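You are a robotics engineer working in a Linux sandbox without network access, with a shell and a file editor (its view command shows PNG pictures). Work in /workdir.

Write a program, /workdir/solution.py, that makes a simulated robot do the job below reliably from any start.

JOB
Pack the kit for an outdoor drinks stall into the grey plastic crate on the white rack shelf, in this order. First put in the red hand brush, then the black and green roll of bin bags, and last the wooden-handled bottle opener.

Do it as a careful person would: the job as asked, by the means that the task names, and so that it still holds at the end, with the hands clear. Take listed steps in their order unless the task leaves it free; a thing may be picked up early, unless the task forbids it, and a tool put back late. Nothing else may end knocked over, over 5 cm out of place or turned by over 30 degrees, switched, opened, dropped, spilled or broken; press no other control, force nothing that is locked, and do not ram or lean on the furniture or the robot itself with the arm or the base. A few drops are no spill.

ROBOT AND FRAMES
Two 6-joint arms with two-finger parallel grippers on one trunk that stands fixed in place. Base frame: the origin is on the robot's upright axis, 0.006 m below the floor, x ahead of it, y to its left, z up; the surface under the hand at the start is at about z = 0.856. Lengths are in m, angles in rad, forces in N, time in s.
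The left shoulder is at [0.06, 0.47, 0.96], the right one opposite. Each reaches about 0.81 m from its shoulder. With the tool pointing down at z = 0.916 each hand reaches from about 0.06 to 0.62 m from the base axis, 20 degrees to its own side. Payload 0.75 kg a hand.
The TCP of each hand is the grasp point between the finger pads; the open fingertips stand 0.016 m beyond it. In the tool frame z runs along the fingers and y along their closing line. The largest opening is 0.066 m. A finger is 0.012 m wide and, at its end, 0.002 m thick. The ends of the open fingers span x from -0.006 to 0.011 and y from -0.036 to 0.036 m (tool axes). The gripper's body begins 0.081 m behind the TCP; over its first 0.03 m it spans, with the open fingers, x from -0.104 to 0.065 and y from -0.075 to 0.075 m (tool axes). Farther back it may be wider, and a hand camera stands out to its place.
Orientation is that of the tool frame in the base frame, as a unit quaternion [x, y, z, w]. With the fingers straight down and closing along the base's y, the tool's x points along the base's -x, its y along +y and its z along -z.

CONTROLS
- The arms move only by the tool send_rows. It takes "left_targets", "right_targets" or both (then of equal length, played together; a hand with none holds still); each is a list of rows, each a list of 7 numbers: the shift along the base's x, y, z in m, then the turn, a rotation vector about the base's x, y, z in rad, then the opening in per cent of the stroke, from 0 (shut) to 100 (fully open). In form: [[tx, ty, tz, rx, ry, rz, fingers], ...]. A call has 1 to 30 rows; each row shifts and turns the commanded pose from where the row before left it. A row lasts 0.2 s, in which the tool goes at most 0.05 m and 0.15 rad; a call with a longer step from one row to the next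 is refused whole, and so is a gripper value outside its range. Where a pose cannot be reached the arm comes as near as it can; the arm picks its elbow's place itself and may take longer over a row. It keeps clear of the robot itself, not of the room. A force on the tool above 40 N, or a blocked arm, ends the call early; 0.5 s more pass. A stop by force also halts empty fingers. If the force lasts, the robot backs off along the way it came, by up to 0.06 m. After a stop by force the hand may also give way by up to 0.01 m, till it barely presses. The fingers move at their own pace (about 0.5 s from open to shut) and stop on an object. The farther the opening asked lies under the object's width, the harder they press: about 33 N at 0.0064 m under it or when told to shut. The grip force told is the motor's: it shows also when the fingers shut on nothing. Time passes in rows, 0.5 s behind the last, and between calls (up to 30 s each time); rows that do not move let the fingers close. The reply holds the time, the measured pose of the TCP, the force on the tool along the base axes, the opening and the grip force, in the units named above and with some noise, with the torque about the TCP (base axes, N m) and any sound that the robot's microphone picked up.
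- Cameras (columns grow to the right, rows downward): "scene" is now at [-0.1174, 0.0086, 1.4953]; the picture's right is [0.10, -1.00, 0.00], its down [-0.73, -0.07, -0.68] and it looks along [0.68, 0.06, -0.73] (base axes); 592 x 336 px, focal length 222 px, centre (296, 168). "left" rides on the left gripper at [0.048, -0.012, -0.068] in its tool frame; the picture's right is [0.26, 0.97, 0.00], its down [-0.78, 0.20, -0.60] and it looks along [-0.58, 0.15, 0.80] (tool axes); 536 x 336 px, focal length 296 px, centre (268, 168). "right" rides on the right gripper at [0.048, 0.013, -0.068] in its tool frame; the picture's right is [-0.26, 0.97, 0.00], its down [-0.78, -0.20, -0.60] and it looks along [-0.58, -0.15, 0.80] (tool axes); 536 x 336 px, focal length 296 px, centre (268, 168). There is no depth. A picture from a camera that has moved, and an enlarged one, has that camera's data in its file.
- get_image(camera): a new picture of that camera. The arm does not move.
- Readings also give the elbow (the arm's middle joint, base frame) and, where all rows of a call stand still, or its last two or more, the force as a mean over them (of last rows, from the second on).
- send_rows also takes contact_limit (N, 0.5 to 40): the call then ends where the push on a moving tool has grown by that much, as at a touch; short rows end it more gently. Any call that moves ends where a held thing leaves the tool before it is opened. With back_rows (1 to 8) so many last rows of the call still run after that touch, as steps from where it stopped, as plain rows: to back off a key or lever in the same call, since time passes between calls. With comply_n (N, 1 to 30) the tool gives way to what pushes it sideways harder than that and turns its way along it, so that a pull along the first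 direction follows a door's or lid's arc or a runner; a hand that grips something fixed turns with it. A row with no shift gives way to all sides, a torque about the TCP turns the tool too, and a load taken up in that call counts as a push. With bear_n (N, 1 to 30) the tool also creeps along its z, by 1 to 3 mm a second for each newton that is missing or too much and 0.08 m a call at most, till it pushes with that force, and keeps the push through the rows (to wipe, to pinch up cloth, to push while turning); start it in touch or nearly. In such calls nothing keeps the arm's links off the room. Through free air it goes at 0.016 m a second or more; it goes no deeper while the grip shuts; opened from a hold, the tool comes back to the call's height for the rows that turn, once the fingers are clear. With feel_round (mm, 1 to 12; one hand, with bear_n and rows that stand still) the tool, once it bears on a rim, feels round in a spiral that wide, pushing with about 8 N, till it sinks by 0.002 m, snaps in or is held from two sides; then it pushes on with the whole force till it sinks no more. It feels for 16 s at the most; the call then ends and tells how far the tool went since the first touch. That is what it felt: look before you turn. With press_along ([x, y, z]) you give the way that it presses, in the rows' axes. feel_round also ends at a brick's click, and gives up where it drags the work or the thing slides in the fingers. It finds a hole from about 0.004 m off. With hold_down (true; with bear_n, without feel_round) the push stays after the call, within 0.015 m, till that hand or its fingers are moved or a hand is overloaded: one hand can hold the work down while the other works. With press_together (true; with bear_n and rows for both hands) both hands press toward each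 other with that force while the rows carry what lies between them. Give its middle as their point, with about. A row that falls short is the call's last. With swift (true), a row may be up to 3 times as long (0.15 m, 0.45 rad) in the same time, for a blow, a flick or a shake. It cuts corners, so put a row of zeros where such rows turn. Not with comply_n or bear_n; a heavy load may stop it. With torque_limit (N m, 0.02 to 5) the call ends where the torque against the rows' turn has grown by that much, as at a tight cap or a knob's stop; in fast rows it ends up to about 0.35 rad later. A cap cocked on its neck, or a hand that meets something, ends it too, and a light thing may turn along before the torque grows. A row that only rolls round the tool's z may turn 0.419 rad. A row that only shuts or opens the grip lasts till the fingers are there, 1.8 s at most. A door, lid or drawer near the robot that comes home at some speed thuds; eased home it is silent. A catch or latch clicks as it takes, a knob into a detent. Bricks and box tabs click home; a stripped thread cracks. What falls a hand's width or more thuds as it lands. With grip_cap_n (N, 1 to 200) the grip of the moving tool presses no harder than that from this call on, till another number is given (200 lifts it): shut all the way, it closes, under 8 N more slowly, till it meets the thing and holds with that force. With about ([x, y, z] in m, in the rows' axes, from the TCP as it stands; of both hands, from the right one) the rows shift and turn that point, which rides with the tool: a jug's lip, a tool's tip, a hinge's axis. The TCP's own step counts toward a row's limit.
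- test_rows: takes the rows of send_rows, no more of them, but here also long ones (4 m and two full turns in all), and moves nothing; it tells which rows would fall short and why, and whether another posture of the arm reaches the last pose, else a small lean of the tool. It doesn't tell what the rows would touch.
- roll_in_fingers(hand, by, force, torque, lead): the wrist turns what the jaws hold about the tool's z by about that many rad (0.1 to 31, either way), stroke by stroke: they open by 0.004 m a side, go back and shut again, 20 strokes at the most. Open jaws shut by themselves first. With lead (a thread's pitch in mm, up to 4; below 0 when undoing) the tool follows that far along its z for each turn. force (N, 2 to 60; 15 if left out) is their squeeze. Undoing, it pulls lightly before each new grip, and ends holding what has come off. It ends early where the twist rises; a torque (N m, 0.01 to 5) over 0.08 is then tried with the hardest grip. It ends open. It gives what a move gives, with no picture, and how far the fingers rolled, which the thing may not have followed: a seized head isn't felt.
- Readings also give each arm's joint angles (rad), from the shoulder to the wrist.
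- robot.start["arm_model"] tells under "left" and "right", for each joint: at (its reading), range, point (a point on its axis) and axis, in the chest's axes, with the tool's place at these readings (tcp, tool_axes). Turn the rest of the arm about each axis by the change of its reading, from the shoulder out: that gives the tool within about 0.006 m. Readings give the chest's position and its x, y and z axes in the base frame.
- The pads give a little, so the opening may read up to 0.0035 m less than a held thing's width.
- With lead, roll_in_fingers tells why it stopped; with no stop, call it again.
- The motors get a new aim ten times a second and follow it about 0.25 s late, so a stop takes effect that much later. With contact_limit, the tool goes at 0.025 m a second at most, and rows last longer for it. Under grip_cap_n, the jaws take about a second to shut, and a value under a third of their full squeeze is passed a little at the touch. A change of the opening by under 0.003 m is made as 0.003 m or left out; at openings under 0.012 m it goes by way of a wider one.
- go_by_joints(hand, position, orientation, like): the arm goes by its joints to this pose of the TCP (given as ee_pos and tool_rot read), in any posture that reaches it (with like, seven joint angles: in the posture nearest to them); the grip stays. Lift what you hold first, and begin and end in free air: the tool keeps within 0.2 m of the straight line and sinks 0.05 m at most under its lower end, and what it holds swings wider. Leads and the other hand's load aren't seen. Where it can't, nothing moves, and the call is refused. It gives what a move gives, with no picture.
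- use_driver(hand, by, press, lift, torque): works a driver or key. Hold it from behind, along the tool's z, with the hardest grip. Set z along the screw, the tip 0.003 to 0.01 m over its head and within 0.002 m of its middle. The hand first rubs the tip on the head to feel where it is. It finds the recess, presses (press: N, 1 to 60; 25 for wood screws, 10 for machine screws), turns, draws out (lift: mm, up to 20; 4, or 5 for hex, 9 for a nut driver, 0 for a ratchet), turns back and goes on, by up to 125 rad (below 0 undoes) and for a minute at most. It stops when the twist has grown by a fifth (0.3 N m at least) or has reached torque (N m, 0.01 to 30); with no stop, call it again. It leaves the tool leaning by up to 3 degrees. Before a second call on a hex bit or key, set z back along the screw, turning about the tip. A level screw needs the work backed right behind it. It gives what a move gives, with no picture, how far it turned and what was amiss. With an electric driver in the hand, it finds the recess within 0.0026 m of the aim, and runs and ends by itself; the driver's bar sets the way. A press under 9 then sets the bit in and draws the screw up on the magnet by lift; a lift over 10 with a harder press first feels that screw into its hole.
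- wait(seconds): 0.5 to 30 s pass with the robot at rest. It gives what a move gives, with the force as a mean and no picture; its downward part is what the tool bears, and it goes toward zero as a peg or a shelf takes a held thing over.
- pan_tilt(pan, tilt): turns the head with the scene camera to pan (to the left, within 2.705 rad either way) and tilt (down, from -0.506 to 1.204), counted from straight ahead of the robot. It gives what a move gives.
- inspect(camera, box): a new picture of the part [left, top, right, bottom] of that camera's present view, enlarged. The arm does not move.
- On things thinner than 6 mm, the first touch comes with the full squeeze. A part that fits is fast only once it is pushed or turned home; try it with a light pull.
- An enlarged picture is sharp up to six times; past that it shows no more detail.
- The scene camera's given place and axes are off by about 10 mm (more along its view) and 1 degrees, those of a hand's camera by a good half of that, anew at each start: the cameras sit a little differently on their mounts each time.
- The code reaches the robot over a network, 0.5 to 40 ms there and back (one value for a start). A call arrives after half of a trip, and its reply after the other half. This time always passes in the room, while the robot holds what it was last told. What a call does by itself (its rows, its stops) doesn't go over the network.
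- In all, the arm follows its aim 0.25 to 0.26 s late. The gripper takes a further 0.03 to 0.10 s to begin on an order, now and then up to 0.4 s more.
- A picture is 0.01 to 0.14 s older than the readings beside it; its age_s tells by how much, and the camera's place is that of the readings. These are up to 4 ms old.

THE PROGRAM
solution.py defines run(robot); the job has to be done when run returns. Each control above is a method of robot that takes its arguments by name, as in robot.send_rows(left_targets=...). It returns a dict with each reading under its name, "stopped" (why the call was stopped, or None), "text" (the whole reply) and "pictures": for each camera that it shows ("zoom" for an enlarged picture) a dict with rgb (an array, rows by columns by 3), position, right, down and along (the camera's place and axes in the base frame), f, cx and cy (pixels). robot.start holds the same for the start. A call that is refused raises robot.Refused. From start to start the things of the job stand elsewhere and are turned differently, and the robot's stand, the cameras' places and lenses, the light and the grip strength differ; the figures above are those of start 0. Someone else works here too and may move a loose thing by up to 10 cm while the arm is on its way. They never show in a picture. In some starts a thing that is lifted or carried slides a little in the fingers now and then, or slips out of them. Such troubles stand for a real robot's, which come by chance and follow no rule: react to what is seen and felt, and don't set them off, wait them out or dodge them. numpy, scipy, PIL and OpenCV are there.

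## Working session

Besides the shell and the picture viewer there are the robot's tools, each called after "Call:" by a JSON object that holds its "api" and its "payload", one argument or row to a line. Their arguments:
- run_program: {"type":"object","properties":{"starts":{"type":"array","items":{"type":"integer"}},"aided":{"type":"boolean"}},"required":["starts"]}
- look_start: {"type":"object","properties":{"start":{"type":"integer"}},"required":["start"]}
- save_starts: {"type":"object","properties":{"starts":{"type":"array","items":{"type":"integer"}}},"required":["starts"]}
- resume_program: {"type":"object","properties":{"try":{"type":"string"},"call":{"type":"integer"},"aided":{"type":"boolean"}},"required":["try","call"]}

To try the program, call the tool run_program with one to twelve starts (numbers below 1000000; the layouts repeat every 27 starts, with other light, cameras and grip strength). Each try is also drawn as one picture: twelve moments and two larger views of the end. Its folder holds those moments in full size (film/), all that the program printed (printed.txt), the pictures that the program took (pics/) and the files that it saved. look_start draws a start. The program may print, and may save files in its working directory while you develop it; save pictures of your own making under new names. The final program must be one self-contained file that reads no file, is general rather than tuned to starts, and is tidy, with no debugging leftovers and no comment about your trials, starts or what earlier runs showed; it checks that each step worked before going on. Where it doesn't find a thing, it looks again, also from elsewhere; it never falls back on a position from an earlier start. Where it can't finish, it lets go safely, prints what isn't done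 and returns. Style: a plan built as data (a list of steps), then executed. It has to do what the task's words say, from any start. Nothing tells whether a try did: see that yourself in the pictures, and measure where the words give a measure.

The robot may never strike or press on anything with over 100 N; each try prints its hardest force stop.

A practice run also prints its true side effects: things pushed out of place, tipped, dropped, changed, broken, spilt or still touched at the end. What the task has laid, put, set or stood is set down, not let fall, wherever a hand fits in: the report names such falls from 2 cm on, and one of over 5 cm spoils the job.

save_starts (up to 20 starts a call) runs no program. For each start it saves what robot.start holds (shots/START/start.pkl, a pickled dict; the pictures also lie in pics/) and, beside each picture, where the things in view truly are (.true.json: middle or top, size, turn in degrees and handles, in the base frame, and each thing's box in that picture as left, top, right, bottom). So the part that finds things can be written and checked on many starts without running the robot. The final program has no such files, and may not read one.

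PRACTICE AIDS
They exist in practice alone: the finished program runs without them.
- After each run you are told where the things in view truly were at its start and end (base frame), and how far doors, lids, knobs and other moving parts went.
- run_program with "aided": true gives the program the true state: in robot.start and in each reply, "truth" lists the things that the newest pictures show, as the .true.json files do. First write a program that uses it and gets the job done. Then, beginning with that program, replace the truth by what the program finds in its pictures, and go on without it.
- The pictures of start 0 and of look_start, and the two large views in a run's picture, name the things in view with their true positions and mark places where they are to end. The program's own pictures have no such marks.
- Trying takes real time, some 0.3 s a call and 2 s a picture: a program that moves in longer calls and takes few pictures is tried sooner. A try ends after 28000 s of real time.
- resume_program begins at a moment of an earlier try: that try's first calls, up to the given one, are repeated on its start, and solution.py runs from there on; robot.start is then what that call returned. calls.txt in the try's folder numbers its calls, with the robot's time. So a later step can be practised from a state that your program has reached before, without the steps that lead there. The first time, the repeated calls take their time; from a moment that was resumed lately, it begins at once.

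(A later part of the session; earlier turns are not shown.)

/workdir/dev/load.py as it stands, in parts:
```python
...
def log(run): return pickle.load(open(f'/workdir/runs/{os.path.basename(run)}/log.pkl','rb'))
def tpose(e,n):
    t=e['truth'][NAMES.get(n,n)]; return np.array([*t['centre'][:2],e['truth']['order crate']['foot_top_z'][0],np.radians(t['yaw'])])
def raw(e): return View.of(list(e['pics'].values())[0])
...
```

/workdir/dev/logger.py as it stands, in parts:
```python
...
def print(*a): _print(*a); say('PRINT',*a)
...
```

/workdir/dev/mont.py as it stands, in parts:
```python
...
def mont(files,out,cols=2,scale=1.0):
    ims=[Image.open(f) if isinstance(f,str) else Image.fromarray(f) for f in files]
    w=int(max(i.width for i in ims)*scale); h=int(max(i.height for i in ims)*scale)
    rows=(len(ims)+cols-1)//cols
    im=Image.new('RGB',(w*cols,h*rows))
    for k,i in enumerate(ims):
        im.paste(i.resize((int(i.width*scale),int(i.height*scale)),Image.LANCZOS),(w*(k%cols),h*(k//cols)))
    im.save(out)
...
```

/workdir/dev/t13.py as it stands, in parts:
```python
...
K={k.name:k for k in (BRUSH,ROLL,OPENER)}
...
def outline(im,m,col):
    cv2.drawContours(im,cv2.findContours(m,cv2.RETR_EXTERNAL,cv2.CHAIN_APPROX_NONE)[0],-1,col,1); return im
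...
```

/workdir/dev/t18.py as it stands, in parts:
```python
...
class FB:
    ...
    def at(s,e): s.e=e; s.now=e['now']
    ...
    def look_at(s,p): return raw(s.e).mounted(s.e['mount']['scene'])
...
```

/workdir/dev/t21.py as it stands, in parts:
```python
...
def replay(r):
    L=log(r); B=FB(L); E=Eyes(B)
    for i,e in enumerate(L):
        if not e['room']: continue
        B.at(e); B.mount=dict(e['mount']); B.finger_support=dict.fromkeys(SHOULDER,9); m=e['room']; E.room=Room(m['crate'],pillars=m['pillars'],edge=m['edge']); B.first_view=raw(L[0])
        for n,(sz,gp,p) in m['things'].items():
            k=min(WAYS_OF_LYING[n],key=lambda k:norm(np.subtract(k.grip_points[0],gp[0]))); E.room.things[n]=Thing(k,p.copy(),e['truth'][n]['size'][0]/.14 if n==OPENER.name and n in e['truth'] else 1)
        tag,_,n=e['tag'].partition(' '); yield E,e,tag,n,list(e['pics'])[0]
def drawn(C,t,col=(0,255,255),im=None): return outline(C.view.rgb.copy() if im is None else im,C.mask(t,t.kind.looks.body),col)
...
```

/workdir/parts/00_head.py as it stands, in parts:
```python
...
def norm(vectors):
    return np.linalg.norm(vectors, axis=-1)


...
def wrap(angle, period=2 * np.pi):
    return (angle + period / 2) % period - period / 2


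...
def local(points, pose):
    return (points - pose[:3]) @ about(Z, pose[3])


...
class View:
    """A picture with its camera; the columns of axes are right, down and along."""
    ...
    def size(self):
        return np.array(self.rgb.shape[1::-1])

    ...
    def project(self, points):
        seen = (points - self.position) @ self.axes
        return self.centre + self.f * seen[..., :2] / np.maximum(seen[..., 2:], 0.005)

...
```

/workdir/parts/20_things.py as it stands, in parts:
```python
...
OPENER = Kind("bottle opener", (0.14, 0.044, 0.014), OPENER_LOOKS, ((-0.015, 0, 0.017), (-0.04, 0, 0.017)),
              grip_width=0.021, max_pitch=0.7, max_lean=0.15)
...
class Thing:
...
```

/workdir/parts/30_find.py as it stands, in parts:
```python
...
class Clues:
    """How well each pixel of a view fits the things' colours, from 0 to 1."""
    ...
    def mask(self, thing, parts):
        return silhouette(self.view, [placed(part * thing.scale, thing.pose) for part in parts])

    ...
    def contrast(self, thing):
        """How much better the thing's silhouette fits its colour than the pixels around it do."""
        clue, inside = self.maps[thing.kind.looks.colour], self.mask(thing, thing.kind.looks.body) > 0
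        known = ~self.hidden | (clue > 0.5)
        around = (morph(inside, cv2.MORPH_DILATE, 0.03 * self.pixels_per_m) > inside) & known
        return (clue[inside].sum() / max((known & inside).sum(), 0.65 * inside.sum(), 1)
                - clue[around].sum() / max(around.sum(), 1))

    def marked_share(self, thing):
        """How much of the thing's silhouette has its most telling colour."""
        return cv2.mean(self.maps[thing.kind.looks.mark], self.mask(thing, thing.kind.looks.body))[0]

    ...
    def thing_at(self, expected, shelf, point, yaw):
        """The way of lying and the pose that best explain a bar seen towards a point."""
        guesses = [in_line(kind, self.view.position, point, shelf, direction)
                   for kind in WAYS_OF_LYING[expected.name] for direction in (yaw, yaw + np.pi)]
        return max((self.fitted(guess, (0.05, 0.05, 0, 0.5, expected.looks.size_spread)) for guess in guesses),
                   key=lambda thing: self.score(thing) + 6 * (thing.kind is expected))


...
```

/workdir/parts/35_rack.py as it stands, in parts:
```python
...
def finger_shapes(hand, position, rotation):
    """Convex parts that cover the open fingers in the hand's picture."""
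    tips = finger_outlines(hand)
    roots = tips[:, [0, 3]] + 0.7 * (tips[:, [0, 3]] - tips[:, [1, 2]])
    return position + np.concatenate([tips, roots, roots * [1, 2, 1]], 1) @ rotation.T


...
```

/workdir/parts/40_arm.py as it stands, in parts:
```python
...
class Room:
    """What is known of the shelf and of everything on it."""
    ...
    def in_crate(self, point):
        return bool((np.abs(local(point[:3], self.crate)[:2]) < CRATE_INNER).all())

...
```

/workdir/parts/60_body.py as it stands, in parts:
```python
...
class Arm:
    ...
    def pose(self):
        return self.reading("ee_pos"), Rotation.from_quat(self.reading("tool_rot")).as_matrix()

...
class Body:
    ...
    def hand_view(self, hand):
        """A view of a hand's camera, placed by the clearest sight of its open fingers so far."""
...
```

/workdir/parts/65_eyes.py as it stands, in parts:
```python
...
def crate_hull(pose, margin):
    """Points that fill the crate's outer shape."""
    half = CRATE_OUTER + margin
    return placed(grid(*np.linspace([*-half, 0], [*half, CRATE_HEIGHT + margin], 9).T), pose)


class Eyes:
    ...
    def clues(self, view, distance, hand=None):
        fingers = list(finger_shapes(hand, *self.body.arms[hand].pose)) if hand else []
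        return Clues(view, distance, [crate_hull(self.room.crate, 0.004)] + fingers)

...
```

```bash
cd /workdir && cat parts/60_body.py parts/35_rack.py; cat dev/t21.py; cat dev/logger.py
```

```text
# ---------------------------------------------------------------- the robot

class Slipped(Trouble):
    """The held thing left the fingers."""


class Stopped(Trouble):
    """The arm was stopped by force."""


def led(hand, positions, rotations, lead):
    """Commands that lead the poses by the play which friction leaves in shoulder and elbow.

    lead is how far these two joints are led at the first pose; the last lead is returned too.
    """
    elbow, wrist = posture(hand, positions, rotations)[:2]
    outward = (wrist - SHOULDER[hand]) * [1, 1, 0]
    upper, fore = (np.arctan2(link[:, 2], (link * unit(outward)).sum(1))
                   for link in (elbow - SHOULDER[hand], wrist - elbow))
    leads = [lead]
    for change, reach in zip(np.diff([upper, fore - upper]).T, norm(outward)[1:]):
        leads.append(np.clip(leads[-1] + [8, 3] * change, -0.002, [0.075 * reach, 0.011]))
    for pivot, angle in zip((elbow, SHOULDER[hand]), np.transpose(leads)[::-1]):
        raising = turn(np.cross(unit(outward), Z) * angle[:, None])
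        positions, rotations = pivot + (raising @ (positions - pivot)[..., None])[..., 0], raising @ rotations
    return positions, rotations, leads[-1]


def paced(positions, rotations, pace):
    """Poses along a way, one for each row, that start and end gently."""
    shifts, turns = np.diff(positions, axis=0), turn_between(rotations[:-1], rotations[1:])
    lengths = np.maximum(norm(shifts) / 0.03, norm(turns) / 0.13) + 1e-6
    marks = np.concatenate([[0], np.cumsum(lengths)])
    count = int(marks[-1] / pace) + (3 if marks[-1] > pace else 1)
    speeds = np.minimum(np.minimum(np.arange(1, count + 1), np.arange(count, 0, -1)), 3)
    stops = np.concatenate([[0], np.cumsum(speeds)]) / speeds.sum() * marks[-1]
    index = np.clip(np.searchsorted(marks, stops) - 1, 0, len(lengths) - 1)
    share = ((stops - marks[index]) / lengths[index])[:, None]
    return positions[index] + share * shifts[index], turn(share * turns[index]) @ rotations[index]


class Arm:
    """One arm's controls in terms of poses and openings."""

    def __init__(self, body, hand):
        self.body, self.hand = body, hand
        self.opening = STROKE
        self.lead = np.zeros(2)

    def reading(self, name):
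        return np.array(self.body.now[f"{self.hand}_{name}"])

    @property
    def pose(self):
        return self.reading("ee_pos"), Rotation.from_quat(self.reading("tool_rot")).as_matrix()

    def send(self, steps):
        """Play the steps, split where they are too long for a row, and come to rest."""
        fingers = float(np.clip(100 * self.opening / STROKE, 0, 100))
        rows = []
        for step in [*steps, np.zeros(6), np.zeros(6)]:
            parts = int(max(norm(step[:3]) / 0.049, norm(step[3:]) / 0.149)) + 1
            rows += [[*map(float, step / parts), fingers]] * parts
        for first in range(0, len(rows), 30):
            stopped = self.body.call("send_rows", **{self.hand + "_targets": rows[first:first + 30]})["stopped"]
            if stopped:
                self.lead = np.zeros(2)
                raise (Slipped if "left the tool" in stopped else Stopped)(stopped)

    def feels_friction(self):
        """In an arm that is nearly straight, friction reads as a large force along it."""
        _, wrist, stretch, _, _ = posture(self.hand, *self.pose)
        return stretch > 0.55 and norm(np.cross(self.reading("force"), unit(wrist - SHOULDER[self.hand]))) < 22

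    def follow(self, positions, rotations, pace=1.0):
        """Move from the measured pose through the given ones."""
        for tries_left in range(4, -1, -1):
            way = [np.concatenate([[now], coming]) for now, coming in zip(self.pose, (positions, rotations))]
            points, frames, self.lead = led(self.hand, *paced(*way, pace), self.lead)
            try:
                return self.send(np.column_stack([np.diff(points, axis=0), turn_between(frames[:-1], frames[1:])]))
            except Stopped:
                if not (tries_left and self.feels_friction()):
                    raise
            position, rotation = self.pose
            done = np.argmin(norm(positions - position) + 0.2 * norm(turn_between(rotation, rotations)))
            positions, rotations, pace = positions[done:], rotations[done:], pace * 0.7

    def go(self, position, rotation, pace=1.0):
        positions, rotations = leg(self.pose, (position, rotation))
        self.follow(positions, eased(self.hand, positions, rotations), pace)

    def set_fingers(self, width, stages=1):
        start = self.reading("width")
        for self.opening in np.linspace(start, width, stages + 1)[1:]:
            self.send([])

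    def touch(self, position, rotation, above, below):
        """Come down on a pose in small steps till the hand stalls; whether it did."""
        step = 0.004
        self.go(position + above * Z, rotation, 0.4)
        heights, forces = [self.pose[0][2]], [self.reading("force")[2]]
        while heights[-1] > position[2] - below:
            self.go(self.pose[0] - step * Z, self.pose[1])
            heights.append(self.pose[0][2])
            forces.append(self.reading("force")[2])
            stalled = len(heights) > 3 and heights[-4] - heights[-1] <= step
            if heights[-2] - heights[-1] <= step / 3 and (stalled or forces[-1] - min(forces[-3:]) > 18):
                self.send([np.concatenate([(2 if stalled else 1) * step * Z, np.zeros(3)])])
                return True
        return False


class Body:
    """The robot's arms, head and cameras, and its newest readings."""

    def __init__(self, robot):
        self.robot = robot
        self.now = dict(robot.start)
        self.arms = {hand: Arm(self, hand) for hand in SHOULDER}
        self.mount = {camera: np.zeros(6) for camera in ("scene", *SHOULDER)}
        self.finger_support = dict.fromkeys(SHOULDER, 0.3)
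        self.first_view = View.of(robot.start["pictures"]["scene"])
        self.first_head = robot.start["head pan, tilt"]

    def call(self, control, **arguments):
        try:
            reply = getattr(self.robot, control)(**arguments)
        except self.robot.Refused as refusal:
            raise Trouble(f"{control} was refused: {refusal}") from None
        self.now.update(reply)
        return reply

    def turn_head(self, pan, tilt):
        if norm(np.subtract(self.now["head pan, tilt"], (pan, tilt))) > 0.01:
            self.call("pan_tilt", pan=float(pan), tilt=float(np.clip(tilt, -0.5, 1.2)))

    def look_at(self, points):
        """An enlarged view of the head camera that takes in the given points."""
        (pan, tilt), (first_pan, first_tilt) = self.now["head pan, tilt"], self.first_head
        turned = about(Z, pan) @ about(Y, tilt - first_tilt) @ about(Z, -first_pan)
        whole = self.first_view
        lever = 0.1 * whole.axes[:, 2]
        whole = replace(whole, axes=turned @ whole.axes, position=whole.position + turned @ lever - lever)
        pixels = whole.mounted(self.mount["scene"]).project(np.asarray(points))
        low = np.clip(pixels.min(0), 0, whole.size - 40)
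        high = np.clip(pixels.max(0), low + 40, whole.size)
        reply = self.call("inspect", camera="scene", box=[int(value) for value in (*low, *high)])
        return View.of(reply["pictures"]["zoom"]).mounted(self.mount["scene"])

    def hand_view(self, hand):
        """A view of a hand's camera, placed by the clearest sight of its open fingers so far."""
        view, arm = View.of(self.call("get_image", camera=hand)["pictures"][hand]), self.arms[hand]
        if arm.reading("width") > STROKE - 0.001:
            support, offset = hand_camera_offset(hand, view, *arm.pose)
            if support > self.finger_support[hand]:
                self.finger_support[hand], self.mount[hand] = support, offset
        return view.mounted(self.mount[hand])


# ---------------------------------------------------------------- finding the rack and the fingers

FRONT_FACE = 0.04
SEAM_DEPTH = 0.265
POST_DEPTH = 0.282
SHELF_DEPTH = 0.66


def find_edge(view, crate):
    """The shelf's front edge as its inward normal and its distance from the robot.

    The edge has the front face's lower rim before it and a plain stretch up to a seam behind it.
    """
    level, field = blur(np.log(view.rgb.min(2) + 10.0), 0.7), blur(edge_field(view.rgb), 0.6)
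    step, best = 0.002, (0.5, None)
    distances = np.arange(0.08, 0.8, step)
    edges = np.flatnonzero((distances > 0.15) & (distances < min(crate[0] - 0.14, 0.5)))
    slope = (distances[edges] - view.position[0]) / (view.position[2] - crate[2] + FRONT_FACE)
    rims, seams = edges - np.round(FRONT_FACE * slope / step).astype(int), edges + round(SEAM_DEPTH / step)
    for frame in about(Z, span(0.25, 0.005)):
        lines = grid(distances, np.linspace(-0.55, 0.2, 75), [crate[2]]).reshape(len(distances), -1, 3) @ frame.T
        pixels, normals = view.edges(lines, frame[:, 1])
        support, bright = edge_support(field, pixels, normals).mean(1), sample(level, pixels)
        groove = ramp(np.minimum(np.roll(bright, 6, 0), np.roll(bright, -6, 0)) - bright, 0.03, 0.12).mean(1)
        plain = np.abs(bright[edges + 5] - bright[edges + 35]) < 0.25
        score = (support[rims[:, None] + np.arange(-1, 2)].mean(1) + 1.5 * groove[seams[:, None] + np.arange(-4, 5)].max(1)
                 + 0.5 * (plain * ramp(bright[edges + 5] - bright[rims - 4], 0, 0.3)).mean(1)
                 - support[edges[:, None] + np.arange(8, 70)].max(1))
        best = max(best, (score.max(), [*frame[:2, 0], distances[edges[score.argmax()]]]), key=lambda item: item[0])
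    if best[1] is None:
        raise Trouble("the shelf's front edge is not to be seen")
    return np.array(best[1])


def find_post(view, shelf, edge):
    """The rack's left post, found by the strip of red packets that hangs on it."""
    inward = np.array([*edge[:2], 0])
    feet = (edge[2] + POST_DEPTH) * inward + np.arange(0.1, 0.65, 0.004)[:, None] * np.cross(Z, inward)
    strip = feet[:, None] - 0.025 * inward + (shelf + np.arange(-0.1, 0.12, 0.005))[:, None] * Z
    redness = sample(Clues(view, 0.8).maps["red"], view.project(strip)).mean(1)
    redness = np.convolve(redness, np.ones(27) / 27, "same")
    if redness.max() < 0.2:
        raise Trouble("the rack's post is not to be seen")
    return feet[redness.argmax(), :2]


FINGER_OUTLINES = np.array([
    [[0.0247, -0.034, -0.0307], [0.0061, -0.034, 0.0221], [-0.0053, -0.034, 0.0223], [-0.0093, -0.034, -0.024]],
    [[0.021, 0.034, -0.0253], [0.0067, 0.034, 0.0191], [-0.0035, 0.034, 0.0191], [-0.0121, 0.034, -0.0198]]])


def finger_outlines(hand):
    """The open fingers in the tool frame, as the hand's camera sees them."""
    return FINGER_OUTLINES * [1, 1 if hand == "left" else -1, 1]


def finger_shapes(hand, position, rotation):
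    """Convex parts that cover the open fingers in the hand's picture."""
    tips = finger_outlines(hand)
    roots = tips[:, [0, 3]] + 0.7 * (tips[:, [0, 3]] - tips[:, [1, 2]])
    return position + np.concatenate([tips, roots, roots * [1, 2, 1]], 1) @ rotation.T


def hand_camera_offset(hand, view, position, rotation):
    """The shift of the hand's camera, in its own axes, that puts the fingers where they are seen."""
    outlines = position + finger_outlines(hand) @ rotation.T
    shares = (np.arange(12)[:, None] + 0.5) / 12
    starts, runs = outlines[:, :-1].reshape(-1, 1, 3), np.diff(outlines, axis=1).reshape(-1, 1, 3)
    points, directions = (starts + shares * runs).reshape(-1, 3), unit(np.repeat(runs, 12, 1)).reshape(-1, 3)
    field, shift = edge_field(view.rgb), np.zeros(3)
    for reach, step, sigma in ((0.015, 0.0015, 3), (0.002, 0.0004, 0.8)):
        shifts = shift + grid(*[span(reach, step)] * 3) @ rotation.T
        support = edge_support(blur(field, sigma), *view.edges(points + shifts[:, None], directions)).mean(1)
        shift = shifts[support.argmax()]
    return support.max(), np.concatenate([-shift @ view.axes, np.zeros(3)])
from t18 import *
def replay(r):
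    L=log(r); B=FB(L); E=Eyes(B)
    for i,e in enumerate(L):
        if not e['room']: continue
        B.at(e); B.mount=dict(e['mount']); B.finger_support=dict.fromkeys(SHOULDER,9); m=e['room']; E.room=Room(m['crate'],pillars=m['pillars'],edge=m['edge']); B.first_view=raw(L[0])
        for n,(sz,gp,p) in m['things'].items():
            k=min(WAYS_OF_LYING[n],key=lambda k:norm(np.subtract(k.grip_points[0],gp[0]))); E.room.things[n]=Thing(k,p.copy(),e['truth'][n]['size'][0]/.14 if n==OPENER.name and n in e['truth'] else 1)
        tag,_,n=e['tag'].partition(' '); yield E,e,tag,n,list(e['pics'])[0]
def drawn(C,t,col=(0,255,255),im=None): return outline(C.view.rgb.copy() if im is None else im,C.mask(t,t.kind.looks.body),col)
if __name__=='__main__':
  ims=[]
  for r in sys.argv[2:]:
    for E,e,tag,n,h in replay(r):
        if sys.argv[1] not in n: continue
        if tag=='close_up':
            t0=E.room.things[n]; t=E.close_up(h,t0) or t0; v=E.body.hand_view(h); C=E.clues(v,norm(t0.middle-v.position),h)
        elif tag=='examined' and e['truth']:
            t0=Thing(K[n],tpose(e,n)); t=E.examined(t0) or t0; v=E.body.look_at(0); C=E.clues(v,norm(t0.middle-v.position))
        else: continue
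        ims+=[drawn(C,t0,(255,0,255),drawn(C,t)),drawn(C,t,im=np.repeat((C.maps[t.kind.looks.colour]*255).astype(np.uint8)[...,None],3,2))]
  mont(ims[:24],'/tmp/a.png',6,.44)

import pickle, traceback, time, zlib
np.set_printoptions(precision=3,suppress=True,linewidth=200)
LOG=[]; TR={}; OUT=[None]; TAG=['']; JOB=[None]; _print=print
def say(*a): _print(*a,file=OUT[0],flush=True)
def print(*a): _print(*a); say('PRINT',*a)
def tp(n):
    t=TR[n]; return np.array([*t['centre'][:2],TR['order crate']['foot_top_z'][0],np.radians(t['yaw'])])
def mm(v): return '['+' '.join('%.0f'%(1000*x) for x in np.ravel(v))+']'
def hook(cls,name,before=None,after=None):
    old=getattr(cls,name); static=isinstance(cls.__dict__[name],staticmethod)
    def new(*a,**k):
        if before: before(*a,**k)
        r=old(*a,**k)
        if after: after(r,*a,**k)
        return r
    setattr(cls,name,staticmethod(new) if static else new)
def _called(r,B,c,**k):
    for t in r.get('truth',[]): TR[t['name']]=t
    if r['pictures']: LOG.append(dict(tag=TAG[0],pics=r['pictures'],truth=dict(TR),seen=[t['name'] for t in r.get('truth',[])],now={k:v for k,v in B.now.items() if k not in('pictures','truth','arm_model')},mount=dict(B.mount),
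        room=JOB[0].room and dict(crate=JOB[0].room.crate,edge=JOB[0].room.edge,pillars=JOB[0].room.pillars,things={n:(t.kind.size,t.kind.grip_points,t.pose) for n,t in JOB[0].room.things.items()})))
    if r['stopped']: say('  STOPPED t=%.0f'%r['t'],r['stopped'][:70],[(mm(a.pose[0]),'%.3f'%posture(h,*a.pose)[2],a.reading('force')) for h,a in B.arms.items() if h in r['stopped']])
    for l in r['text'].split('\n'):
        if any(w in l for w in('short','sound','heard','thud')): say('  TEXT',l[:150])
hook(Body,'call',after=_called)
hook(Job,'__init__',before=lambda j,r:JOB.__setitem__(0,j))
def _name(a):
    for x in a:
        x=x[0] if isinstance(x,tuple) else x; n=getattr(getattr(x,'kind',x),'name','')
        if n: return n
    return ''
def terr(t):
    n=t.kind.name
    if n not in TR: return mm(t.pose)
    p=tp(n); return '%s%.0f'%(mm(local(t.pose[:3],p)[:2]),np.degrees(wrap(t.pose[3]-p[3],np.pi if t.kind.rolls else 2*np.pi)))+(' k%d/%d'%(WAYS_OF_LYING[n].index(t.kind),TR[n]['tilt']) if n==BRUSH.name else '')
def _seen(r,n,a):
    TAG.pop(0)
    if n=='survey': say('SURVEY',mm((r.crate-tp('order crate'))[:3]) if TR else mm(r.crate),mm(r.edge[1:]))
    elif n=='crate_moved': r and say('  CRATE',mm((JOB[0].room.crate-tp('order crate'))[:2]) if TR else mm(JOB[0].room.crate))
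    elif n=='confirm':
        k=a[1]; d=JOB[0].room.things[k.name]
        if not r: say('  UNCONFIRMED')
        if TR: t=TR[k.name]; say('  rest',mm(local(np.array(t['centre']),d.pose)),'%.0f'%np.degrees(wrap(np.radians(t['yaw'])-d.pose[3],np.pi)),'tilt',t['tilt'],'crate',mm(tp('order crate')-C0[0]))
    else: say('  eye',n[0].upper()+('NONE' if r is None else '%.0f'%(1000*norm(r)) if n=='side_error' else terr(r)))
    if n=='locate' and TR: C0[0]=tp('order crate')
C0=[None]
for _n in ('survey','locate','close_up','confirm','crate_moved','side_error','glimpse'):
    hook(Eyes,_n,lambda e,*a,_n=_n:TAG.insert(0,_n+' '+_name(a)),lambda r,e,*a,_n=_n:_seen(r,_n,a))
hook(Eyes,'examined',lambda e,g:TAG.insert(0,'examined '+g.kind.name),lambda r,e,g:(TAG.pop(0),r or say('  REJ',g.kind.name[:4],terr(g))))
def _move(r,pl,th,*a):
    h,p,d=r; k=pl.room.things[th].kind
    say('t=%.0f'%JOB[0].body.now['t'],k.name,h,'crate' if pl.room.in_crate(d.pose) else 'relay','cost %.0f/%.0f'%(p.cost,d.cost),'pitch %.0f'%np.degrees(np.arcsin(grips_for(k)[1][p.grip][0,2])),'lean %.2f %.2f'%(abs(np.arcsin(grips_for(k)[1][p.grip][2,1])),d.lean),'exp',mm((Z*k.size[2]/2-grips_for(k)[0][p.grip])@grips_for(k)[1][p.grip]),'from',mm(p.pose),'to',mm(d.pose))
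hook(Planner,'best_move',after=_move)
TOUCH=[None]
def _t0(a,p,R,*x): TOUCH[0]=(p,Z,[])
def _t1(r,a,*x): say('  touch',' '.join(TOUCH[0][2]),'str %.3f'%posture(a.hand,*a.pose)[2],'err',mm(a.pose[0]-x[0])); TOUCH[0]=None
hook(Arm,'touch',_t0,_t1)
hook(Arm,'send',after=lambda r,a,s:TOUCH[0] and TOUCH[0][2].append('%.0f(%.0f)'%((a.pose[0]-TOUCH[0][0])@TOUCH[0][1]*1000,a.reading('force')[2])))
hook(Job,'slide_crate',lambda j,s:say('SLIDE',mm(s),'%.1f'%rim_grip(j.room,s)[0],rim_grip(j.room,s)[1],mm(j.room.crate)),lambda r,j,s:say('  slid',mm(j.slid),mm(j.room.crate)))
def rel(tag,a,k):
    if not TR: return say('  ',tag,'w',mm(a.reading('width')))
    TAG[0]='rel'; p,R=a.pose; a.body.look_at(p+grid((-.25,.25),(-.25,.25),(-.05,.15))); LOG.pop(); t=TR[k.name]
    say('  ',tag,'rel',mm((np.array(t['centre'])-p)@R),'tilt',t['tilt'],'foot',mm(t['foot_top_z'][0]-tp('order crate')[2]),'w',mm(a.reading('width')))
CUR=[None]
hook(Job,'take',lambda j,a,t,p:CUR.__setitem__(0,t.kind),lambda r,j,a,t,p:rel('lifted',a,t.kind))
hook(Job,'release',lambda a,*x:a.opening==0 and rel('down',a,CUR[0]))
_run=run
def run(robot):
    OUT[0]=open('out.txt','w')
    for t in robot.start.get('truth',[]): TR[t['name']]=t
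    try: _run(robot)
    except Exception: say(traceback.format_exc()[-900:])
    for e in LOG:
        for p in e['pics'].values(): p['rgb']=np.asarray(p['rgb'],np.uint8)
    pickle.dump(LOG,open('log.pkl','wb'))
```

```bash
cd /workdir && export OMP_NUM_THREADS=1 OPENBLAS_NUM_THREADS=1 && ls runs | tail -8 && cat dev/t18.py dev/show.py dev/brief.py dev/ed.py dev/mont.py dev/load.py && python3 dev/brief.py runs/013*
```

```text
012_start63
012_start66
012_start73
012_start74
013_start104
013_start81
013_start85
013_start91
from t13 import *
class FB:
    def __init__(s,L): s.L=L; s.arms={h:Arm(s,h) for h in SHOULDER}; s.mount={c:np.zeros(6) for c in ('scene',*SHOULDER)}; s.finger_support=dict.fromkeys(SHOULDER,.3)
    def at(s,e): s.e=e; s.now=e['now']
    def call(s,*a,**k): return dict(pictures=s.e['pics'])
    def turn_head(s,*a): pass
    def look_at(s,p): return raw(s.e).mounted(s.e['mount']['scene'])
    hand_view=Body.hand_view
def eyes_for(L):
    B=FB(L); E=Eyes(B); e=[e for e in L if e['tag'].startswith('locate')][0]; B.at(e); v=B.look_at(0); c=fit_crate([raw(x) for x in L[1:6]],tpose(e,'crate'))[0]; ed=find_edge(v,c)
    E.room=Room(c,pillars=[(find_post(v,c[2],ed),.06,2)],edge=ed); return B,E
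def ie(t,e,n): return perr(t.pose,tpose(e,n),np.pi if n==ROLL.name else 2*np.pi)[[0,1,3]].round().astype(int)
if __name__=='__main__':
  ims=[]
  for r in sorted(glob.glob('runs/01[12]*')):
    L=log(r); B,E=eyes_for(L); print('\n'+r[-3:],end=' ')
    for a,e in zip(L,L[1:]):
        B.at(e); tag,_,n=e['tag'].partition(' '); h=list(e['pics'])[0]
        if n and e['truth'][n]['foot_top_z'][0]<.8 or n and n not in e['seen']: continue
        if tag=='survey' and h!='zoom': B.hand_view(h)
        if tag=='crate_moved':
            m=E.crate_moved(); d=perr(E.room.crate,tpose(e,'crate'))
            if m or abs(d).max()>9: print('CM',m,d,end=' ')
        if tag=='locate' and a['tag']==e['tag']:
            t=E.examined(Thing(K[n],tpose(e,n)))
            if t is None or abs(ie(t,e,n)).max()>12 or t.kind is not K[n]: print('Z',n[:4],t and (ie(t,e,n),WAYS_OF_LYING[n].index(t.kind)),end=' ')
        if tag=='close_up' and len(sys.argv)>1:
            p=tpose(e,n); sc=e['truth'][n]['size'][0]/.14 if n==OPENER.name else 1
            if norm(p[:2]-e['room']['things'][n][2][:2])>.02: continue
            t=E.close_up(h,Thing(K[n],p,sc),.025); C=E.clues(B.hand_view(h),.17,h)
            print(n[0],t and '%s%.0f/%.2f'%(mm(local(t.pose[:3],p)[:2]),np.degrees(t.pose[3]-p[3]),C.contrast(t)),end=' ')
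            if n==ROLL.name or not t: t=t or Thing(K[n],p,sc); ims.append(outline(outline(C.view.rgb.copy(),C.mask(t,t.kind.looks.body),(0,255,255)),C.hidden.astype(np.uint8),(255,0,255)))
  if ims: mont(ims[:25],'/tmp/a.png',5,.58)
from load import *
L=log(sys.argv[1]); I=[i for i,e in enumerate(L) if any(t in e['tag'] for t in sys.argv[2].split(','))]
I=eval('I['+sys.argv[3]+']') if len(sys.argv)>3 else I; print([(i,L[i]['tag'][:12]) for i in I])
mont([raw(L[i]).rgb for i in I],sys.argv[4] if len(sys.argv)>4 else '/tmp/a.png',4,.65)
import sys,re
for f in sys.argv[1:]:
    print('==',f.split('/')[1],end=' ')
    for l in open(f+'/out.txt'):
        l=l.rstrip(); w=l.split()
        if not w: continue
        if l.startswith('t='): print('\n',re.sub(r' exp.*','',l).replace('roll of bin bags','roll').replace('hand brush','brush').replace('bottle opener','opener').replace('cost ','c').replace('pitch ','p').replace('lean ','l'),end=' |')
        elif w[0]=='touch': i=w.index('str'); print(' T'+w[i-2],end='')
        elif w[0]=='eye': print(' '+' '.join(w[1:]),end='')
        elif w[0] in('lifted','down'): print(' '+w[0][0]+(':t%s,f%s'%(w[6],w[8][1:-1]) if len(w)>8 else '')+',w'+w[-1][1:-1],end='')
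        elif w[0]=='rest': print(' '+' '.join(w[:7])+(' '+' '.join(w[7:]) if max(abs(int(x.strip('[]'))) for x in w[8:10])>3 else ''),end='')
        elif 'are in the crate' in l: print('\n OK',end='')
        else: print(' {'+l.strip()[:200]+'}',end='')
    print()
def sub(f,*pairs):
    s=open(f).read()
    for a,b in zip(pairs[::2],pairs[1::2]):
        assert s.count(a)==1,(f,a,s.count(a)); s=s.replace(a,b)
    open(f,'w').write(s)
def between(f,a,b,new):
    s=open(f).read(); i=s.index(a); j=s.index(b,i) if b else len(s); open(f,'w').write(s[:i]+new+s[j:])
import sys
from PIL import Image
def mont(files,out,cols=2,scale=1.0):
    ims=[Image.open(f) if isinstance(f,str) else Image.fromarray(f) for f in files]
    w=int(max(i.width for i in ims)*scale); h=int(max(i.height for i in ims)*scale)
    rows=(len(ims)+cols-1)//cols
    im=Image.new('RGB',(w*cols,h*rows))
    for k,i in enumerate(ims):
        im.paste(i.resize((int(i.width*scale),int(i.height*scale)),Image.LANCZOS),(w*(k%cols),h*(k//cols)))
    im.save(out)
if __name__=='__main__':
    mont(sys.argv[4:],sys.argv[1],int(sys.argv[2]),float(sys.argv[3]))
import glob,pickle,json,sys,time,os
sys.path.insert(0,'/workdir/dev')
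for f in sorted(glob.glob('/workdir/parts/[0-6]*.py')): exec(compile(open(f).read(),f,'exec'))
from mont import mont
np.set_printoptions(precision=3,suppress=True,linewidth=200)
NAMES={'brush':'hand brush','roll':'roll of bin bags','opener':'bottle opener','crate':'order crate'}
def true_thing(s,n):
    for k in range(s%27,40,27):
        for t in json.load(open(f'/workdir/shots/{k}/pics/000_scene.true.json'))['things']:
            if t['name']==NAMES.get(n,n): return t
def true_pose(s,n):
    t=true_thing(s,n); return np.array([*t['centre'][:2],true_thing(s,'crate')['foot_top_z'][0],np.radians(t['yaw'])])
def perr(p,t,per=np.pi): return np.round(np.r_[(p[:3]-t[:3])*1000,np.degrees(wrap(p[3]-t[3],per))],1)
def start(s): return pickle.load(open(f'/workdir/shots/{s}/start.pkl','rb'))
def dots(im,px,col,r=0):
    for u in px.reshape(-1,2):
        if abs(u).max()<5000: cv2.circle(im,(int(round(u[0])),int(round(u[1]))),r,col,-1)
    return im
def log(run): return pickle.load(open(f'/workdir/runs/{os.path.basename(run)}/log.pkl','rb'))
def tpose(e,n):
    t=e['truth'][NAMES.get(n,n)]; return np.array([*t['centre'][:2],e['truth']['order crate']['foot_top_z'][0],np.radians(t['yaw'])])
def raw(e): return View.of(list(e['pics'].values())[0])
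def mm(v): return '['+' '.join('%.0f'%(1000*x) for x in np.ravel(v))+']'
== 013_start104  {SURVEY [1 4 -1] [10 238]} L[0 -3]-0 k0/0
 t=18 brush right crate c2/31 p-20 l0.30 -0.75 | C[-3 3]-1 k0/0 S6 l:t2,f40,w35 T13(14) d:t37,f-2,w34 rest [4 2 19] 2 tilt 90 L[9 9]3
 t=84 roll right crate c0/23 p-10 l0.15 0.45 | C[21 -2]-0 S3 l:t22,f9,w48 T-2(12) d:t47,f-1,w46 rest [-21 4 26] 3 tilt 56 L[1 -0]0
 t=144 opener right crate c11/17 p-30 l0.15 0.00 | C[-9 -0]-1 S1 T7(21) l:t11,f35,w21 T10(12) d:t7,f10,w21 rest [7 -2 8] 1 tilt 0
 OK
== 013_start81  {SURVEY [0 3 -1] [10 268]} L[-2 0]-1 k0/0
 t=17 brush left crate c0/24 p-10 l0.15 -0.85 | C[-11 -4]2 k0/0 S3 l:t1,f44,w35 T1(8) d:t52,f5,w34 rest [-7 13 19] -3 tilt 90 L[2 -12]8
 t=86 roll right relay c0/12 p-10 l0.00 0.00 | C[-3 -0]6 S0 {STOPPED t=107 stopped in row 9 (right hand): the held thing left the tool; the comma [('[221 387 1155]', '0.435', array([ 1.3, -1.6,  3.4])), ('[539 -225 928]', '0.531', array([3.6, 1. , 0.9]))]} {PRINT Looking again: stopped in row 9 (right hand): the held thing left the tool; the commanded pose is now the measured one} d:t2,f-1,w0 L[2 -9]5
 t=119 roll right relay c0/12 p0 l0.00 0.00 | C[16 -7]6 S1 l:t8,f41,w47 T-10(26) d:t2,f-1,w45 L[-5 1]-0
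 t=182 roll left crate c2/9 p-30 l0.00 0.30 | C[-22 14]-4 S0 l:t3,f32,w50 T12(12) d:t19,f6,w49 rest [-25 18 26] -3 tilt 56 L[-2 -1]1
 t=234 opener left crate c1/4 p-20 l0.15 -0.15 | C[2 -12]2 S3 T2(17) l:t9,f39,w20 T8(15) d:t4,f11,w20 rest [-11 1 8] -3 tilt 0
 OK
== 013_start85  {SURVEY [-2 -2 1] [95 252]} L[2 -4]0 k0/0 {SLIDE [57 57 0] 0.9 right [553 50 841 242]} {CRATE [-1 -2]} {slid [56 37 0] [609 87 841 242]} L[1 -4]0 k0/0
 t=78 brush right relay c1/43 p-30 l0.00 0.00 | CNONE {PRINT Looking again: the hand brush does not lie as it was seen} L[1 -4]0 k0/0
 t=102 brush right relay c1/43 p-30 l0.00 0.00 | CNONE {PRINT Looking again: the hand brush does not lie as it was seen} L[1 -4]0 k0/0
 t=118 brush right relay c1/43 p-30 l0.00 0.00 | CNONE {PRINT Looking again: the hand brush does not lie as it was seen} L[1 -4]0 k0/0
 t=134 brush right relay c1/43 p-30 l0.00 0.00 | CNONE {PRINT Looking again: the hand brush does not lie as it was seen} L[1 -4]0 k0/0
 t=150 brush right relay c1/43 p-30 l0.00 0.00 | CNONE {PRINT Looking again: the hand brush does not lie as it was seen} L[1 -4]0 k0/0
 t=165 brush right relay c1/43 p-30 l0.00 0.00 | CNONE {PRINT Looking again: the hand brush does not lie as it was seen} L[1 -4]0 k0/0
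 t=181 brush right relay c1/43 p-30 l0.00 0.00 | CNONE {PRINT Looking again: the hand brush does not lie as it was seen} L[1 -4]0 k0/0
 t=197 brush right relay c1/43 p-30 l0.00 0.00 | CNONE {PRINT Looking again: the hand brush does not lie as it was seen} L[1 -4]0 k0/0
 t=212 brush right relay c1/43 p-30 l0.00 0.00 | CNONE {PRINT Looking again: the hand brush does not lie as it was seen} L[1 -4]0 k0/0
 t=228 brush right relay c1/43 p-30 l0.00 0.00 | CNONE {PRINT Looking again: the hand brush does not lie as it was seen} L[1 -4]0 k0/0
 t=244 brush right relay c1/43 p-30 l0.00 0.00 | CNONE {PRINT Looking again: the hand brush does not lie as it was seen} L[1 -4]0 k0/0
 t=259 brush right relay c1/43 p-30 l0.00 0.00 | CNONE {PRINT Looking again: the hand brush does not lie as it was seen} L[1 -4]0 k0/0
 t=274 brush right relay c1/43 p-30 l0.00 0.00 | CNONE {PRINT Looking again: the hand brush does not lie as it was seen} {PRINT Stopped: the hand brush is still outside the crate. Not done: put the hand brush into the crate; put the roll of bin bags into the crate; put the bottle opener into the crate; leave the crate in} {SLIDE [-56 -37 -0] 1.0 right [609 87 841 242]} {CRATE [-2 -2]} {slid [5 9 0] [558 59 841 212]}
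== 013_start91  {SURVEY [-2 -3 -0] [-105 272]} L[1 -6]-1 k0/0
 t=19 brush right crate c1/19 p-30 l0.15 -0.55 | C[-7 -0]-0 k0/0 S2 l:t1,f35,w36 {STOPPED t=61 stopped in row 12 (right hand): the held thing left the tool; the comm [('[221 390 1152]', '0.431', array([ 2.3, -1.5,  4.9])), ('[500 -61 1004]', '0.579', array([ 3.2,  0.8, -2.2]))]} {TEXT heard: thud} {PRINT Looking again: stopped in row 12 (right hand): the held thing left the tool; the commanded pose is now the measured one} d:t90,f12,w0 {REJ hand [-219 -90]110 k0/90} {REJ hand [-213 35]110 k0/90} {REJ hand [-215 35]110 k0/90} {REJ hand [-218 38]110 k0/90} {REJ hand [-243 -17]-65 k0/90} {REJ hand [-224 50]105 k0/90} {REJ hand [-221 -119]107 k0/90} LNONE GNONE G[10 -17]-178 k1/90 L[0 -5]1
 t=101 roll right crate c0/25 p-20 l0.15 0.30 | C[-0 9]2 S0 l:t11,f42,w46 T-2(13) d:t28,f1,w45 rest [3 7 26] 3 tilt 2 L[0 1]-0
 t=163 opener right relay c2/20 p20 l0.15 0.00 | C[10 -2]0 S3 T2(32) {STOPPED t=187 stopped in row 10 (right hand): the held thing left the tool; the comm [('[221 387 1150]', '0.429', array([ 0.3,  1.8, -1.7])), ('[289 -148 911]', '0.349', array([-1.3,  1.6, -0.8]))]} {PRINT Looking again: stopped in row 10 (right hand): the held thing left the tool; the commanded pose is now the measured one} d:t0,f0,w0 L[-0 1]-0
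 t=195 opener right relay c2/20 p20 l0.15 0.00 | C[10 -2]1 S3 T1(34) l:t8,f37,w21 T3(13) d:t7,f-1,w21 L[-0 1]0
 t=249 opener left crate c3/12 p-20 l0.15 -0.30 | C[-10 -1]1 S0 T6(23) l:t11,f34,w21 {STOPPED t=276 stopped in row 5 (left hand): the held thing left the tool; the comman [('[312 24 976]', '0.494', array([-4.9,  7.1, -4.3]))]} {TEXT heard: thud, thud, thud} {PRINT Looking again: stopped in row 5 (left hand): the held thing left the tool; the commanded pose is now the measured one} d:t15,f-853,w0 {REJ bott [-196 132]-8} {REJ bott [-247 65]160} {REJ bott [-250 64]161} {REJ bott [-199 135]-7} {REJ bott [-202 46]-15} {REJ bott [-233 138]-25} {REJ bott [-191 130]-13} {REJ bott [-241 65]159} {REJ bott [-242 71]154} {REJ bott [-214 50]-15} {REJ bott [-203 -17]-16} {REJ bott [-243 143]-28} LNONE GNONE GNONE GNONE GNONE {PRINT Stopped: the bottle opener is nowhere to be seen. Not done: put the bottle opener into the crate; leave the crate in its place}
```

```bash
cd /workdir && export OMP_NUM_THREADS=1 OPENBLAS_NUM_THREADS=1 && cat > dev/t22.py <<'E'
from t21 import *
ims=[]
for r in sys.argv[2:]:
    for E,e,tag,n,h in replay(r):
        if sys.argv[1] in n and tag in('close_up','side_error'):
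            v=E.body.hand_view(h); t0=Thing(K[n],tpose(e,n)); C=E.clues(v,norm(t0.middle-v.position),h)
            ims.append(drawn(C,t0,(255,0,255)))
mont(ims[:12],'/tmp/a.png',4,.75)
E
python3 dev/t22.py roll runs/013_start104 runs/013_start81 runs/013_start91
```

```text
(no output)
```

View /tmp/a.png

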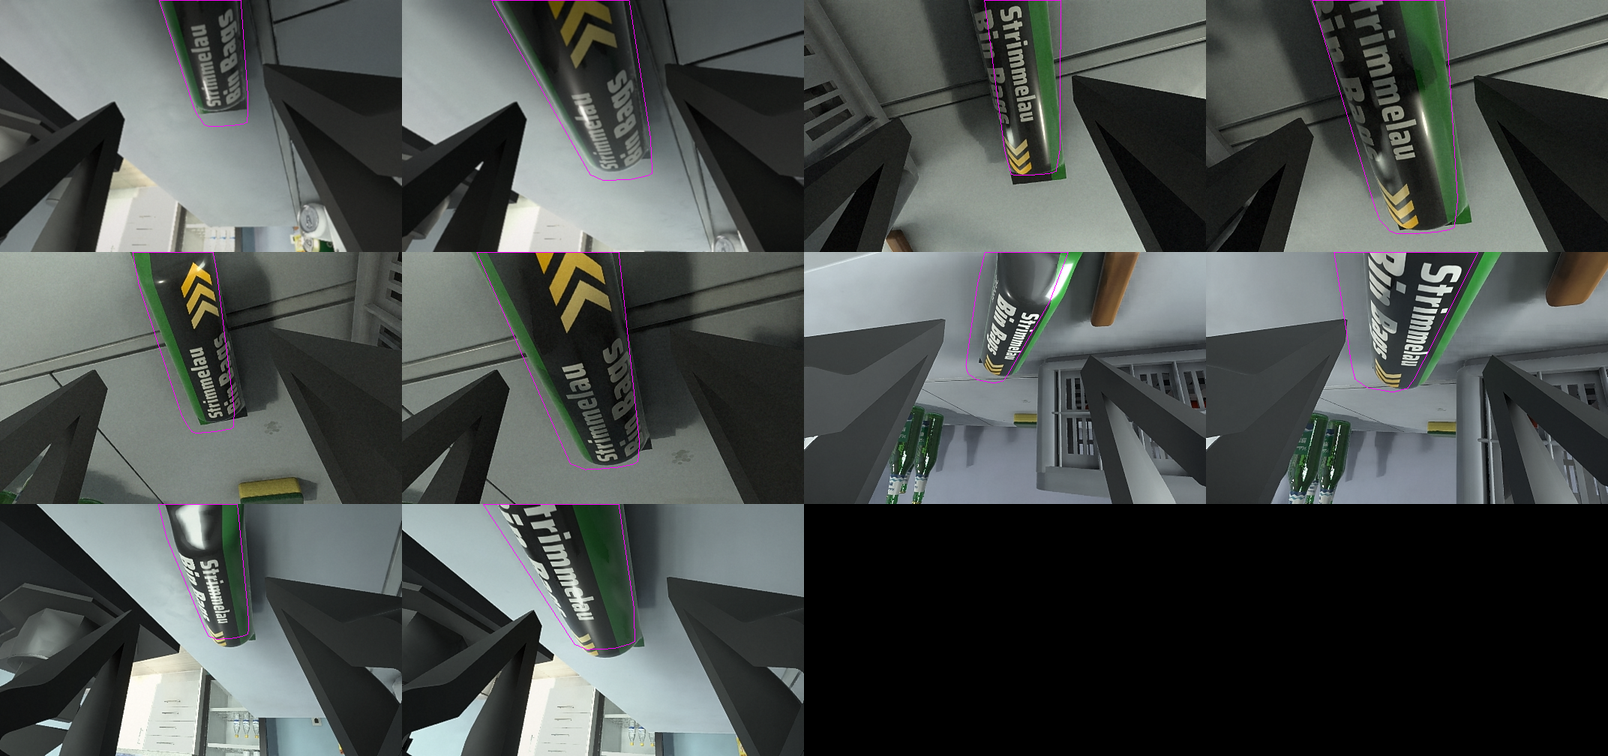

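```bash
cd /workdir && export OMP_NUM_THREADS=1 OPENBLAS_NUM_THREADS=1 && cat dev/t13.py | head -30; cat > dev/mkset.py <<'E'
# collect zooms and hand views with truth into one small set
from t18 import *
S=[]
for r in sorted(glob.glob('runs/01[1-9]*')+glob.glob('runs/0[2-9]*')):
    if not os.path.exists(r+'/log.pkl'): continue
    L=log(r); B=FB(L)
    for a,e in zip(L,L[1:]):
        B.at(e); tag,_,n=e['tag'].partition(' '); h=list(e['pics'])[0]
        if not e['truth'] or not n or e['truth'][n]['foot_top_z'][0]<.8 or n not in e['seen']: continue
        p=tpose(e,n); sc=e['truth'][n]['size'][0]/.14 if n==OPENER.name else 1; cr=tpose(e,'crate')
        if Room(cr).in_crate(p): continue
        d=dict(run=r[5:],n=n,pose=p,sc=sc,crate=cr,tilt=e['truth'][n]['tilt'],head=raw(L[0]).position)
        if (tag=='locate' and a['tag']==e['tag'] and r<'runs/013') or tag=='examined':
            v=B.look_at(0)
            if norm(v.project(p[:3])-v.size/2)<.2*v.size.min(): S.append(dict(d,tag='zoom',view=vars(v),fingers=[]))
        elif tag in('close_up','side_error') and norm(p[:2]-e['room']['things'][n][2][:2])<.025:
            v=B.hand_view(h); S.append(dict(d,tag=tag,view=vars(v),fingers=list(finger_shapes(h,*B.arms[h].pose)),tool=B.arms[h].pose))
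pickle.dump(S,open('dev/set.pkl','wb'))
import collections; print(collections.Counter((s['tag'],s['n']) for s in S))
E
python3 dev/mkset.py
```

```text
from load import *
K={k.name:k for k in (BRUSH,ROLL,OPENER)}
def cratebox(c): return [placed(grid((-1,1),(-1,1),(0,1))*[*CRATE_OUTER+.004,CRATE_HEIGHT+.004],c)]
def outline(im,m,col):
    cv2.drawContours(im,cv2.findContours(m,cv2.RETR_EXTERNAL,cv2.CHAIN_APPROX_NONE)[0],-1,col,1); return im
if __name__=='__main__':
  ims=[]
  for r in sorted(glob.glob('runs/01[12]*')):
    L=log(r); e=L[9]; v=raw(e).mounted(e['mount']['scene']); c=tpose(e,'crate'); t0=time.time()
    C=Clues(v,0.85,cratebox(c)); out=[]
    for n,k in K.items():
        res=[]
        for p,y in C.bars(k,c[2],np.array([.5,-.05]),.56,3):
            t=C.thing_at(n,c[2],p,y); res.append((C.contrast(t),t))
        res.sort(key=lambda x:-x[0]); t=res[0][1]
        out.append('%s %s k%d s%.2f'%(' '.join('%.2f'%q for q,_ in res),perr(t.pose,tpose(e,n),np.pi if k is ROLL else 2*np.pi)[[0,1,3]].round().astype(int),WAYS_OF_LYING[n].index(t.kind),t.scale))
    print(r[-3:],' | '.join(out),'%.1fs'%(time.time()-t0))
    ims.append((255*np.dstack([C.maps['red'],C.maps['black and green'],C.maps['wood']])).astype(np.uint8))
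  mont(ims,'/tmp/a.png',4,0.62)
Counter({('zoom', 'roll of bin bags'): 40, ('zoom', 'bottle opener'): 35, ('close_up', 'roll of bin bags'): 32, ('zoom', 'hand brush'): 30, ('close_up', 'bottle opener'): 30, ('close_up', 'hand brush'): 28, ('side_error', 'roll of bin bags'): 5, ('side_error', 'bottle opener'): 5, ('side_error', 'hand brush'): 3})
```

```bash
cd /workdir && export OMP_NUM_THREADS=1 OPENBLAS_NUM_THREADS=1 && cat > dev/t23.py <<'E'
# evaluate head zoom fits on the set; args: name, then substitutions a=>b
from t13 import *
S=pickle.load(open('dev/set.pkl','rb'))
def variant(subs):
    src=open('parts/30_find.py').read()
    for s in subs.split(';;'):
        if s: a,b=s.split('=>'); assert a in src,a; src=src.replace(a,b)
    exec(src,globals())
def clu(s):
    v=View(**s['view']); return Clues(v,norm(s['pose'][:3]-v.position),[crate_hull(s['crate'],.004)]+s['fingers'])
def drawn(C,t,col=(0,255,255),im=None): return outline(C.view.rgb.copy() if im is None else im,C.mask(t,t.kind.looks.body),col)
def gray(C,c): return np.repeat((C.maps[c]*255).astype(np.uint8)[...,None],3,2)
if __name__=='__main__':
  for subs in sys.argv[2:]:
    variant(subs); E=[]; ims=[]
    for s in S:
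        if s['tag']!='zoom' or sys.argv[1] not in s['n']: continue
        k=K[s['n']]; C=clu(s); g=Thing(k,s['pose']+[.004,-.004,0,.04]); t=C.thing_at(k,s['pose'][2],g.middle,g.pose[3])
        E.append([*local(t.pose[:3],s['pose'])[:2]*1000,np.degrees(wrap(t.pose[3]-s['pose'][3],np.pi)),C.contrast(t),C.marked_share(t)]); ims.append([drawn(C,t),drawn(C,t,im=gray(C,k.looks.colour))])
    E=np.array(E); print(subs[:110],'\n  rms',np.sqrt((E[:,:3]**2).mean(0)).round(1),'max',abs(E[:,:3]).max(0).round(1),'contrast',np.sort(E[:,3])[[0,1,2,len(E)//2]].round(2),'mark',E[:,4].min().round(2))
  mont(sum([ims[i] for i in list(np.argsort(-norm(E[:,:3]))[:6])+list(np.argsort(E[:,3])[:3])],[]),'/tmp/a.png',6,.4)
E
python3 dev/t23.py roll '' 'shade, 0.35, 0.75=>shade, 0.5, 0.9' 'shade, 0.35, 0.75=>shade, 0.3, 1.3' 'shade, 0.35, 0.75=>shade, 0.7, 1.1' 'shade, 0.35, 0.75=>shade, 0.45, 1.15'
```

```text
 
  rms [4.4 5.5 1.3] max [13.5 18.2  3.4] contrast [0.69 0.69 0.7  0.83] mark 0.12
shade, 0.35, 0.75=>shade, 0.5, 0.9 
  rms [3.1 4.9 1.1] max [ 9.  16.5  2.7] contrast [0.7  0.74 0.74 0.87] mark 0.14
shade, 0.35, 0.75=>shade, 0.3, 1.3 
  rms [4.  4.8 1. ] max [10.8 16.5  3.3] contrast [0.59 0.65 0.66 0.8 ] mark 0.14
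shade, 0.35, 0.75=>shade, 0.7, 1.1 
  rms [3.4 4.4 1.4] max [11.6 15.3  5.6] contrast [0.65 0.67 0.72 0.86] mark 0.14
shade, 0.35, 0.75=>shade, 0.45, 1.15 
  rms [3.1 4.7 1.1] max [10.8 16.5  3. ] contrast [0.65 0.7  0.72 0.85] mark 0.14
```

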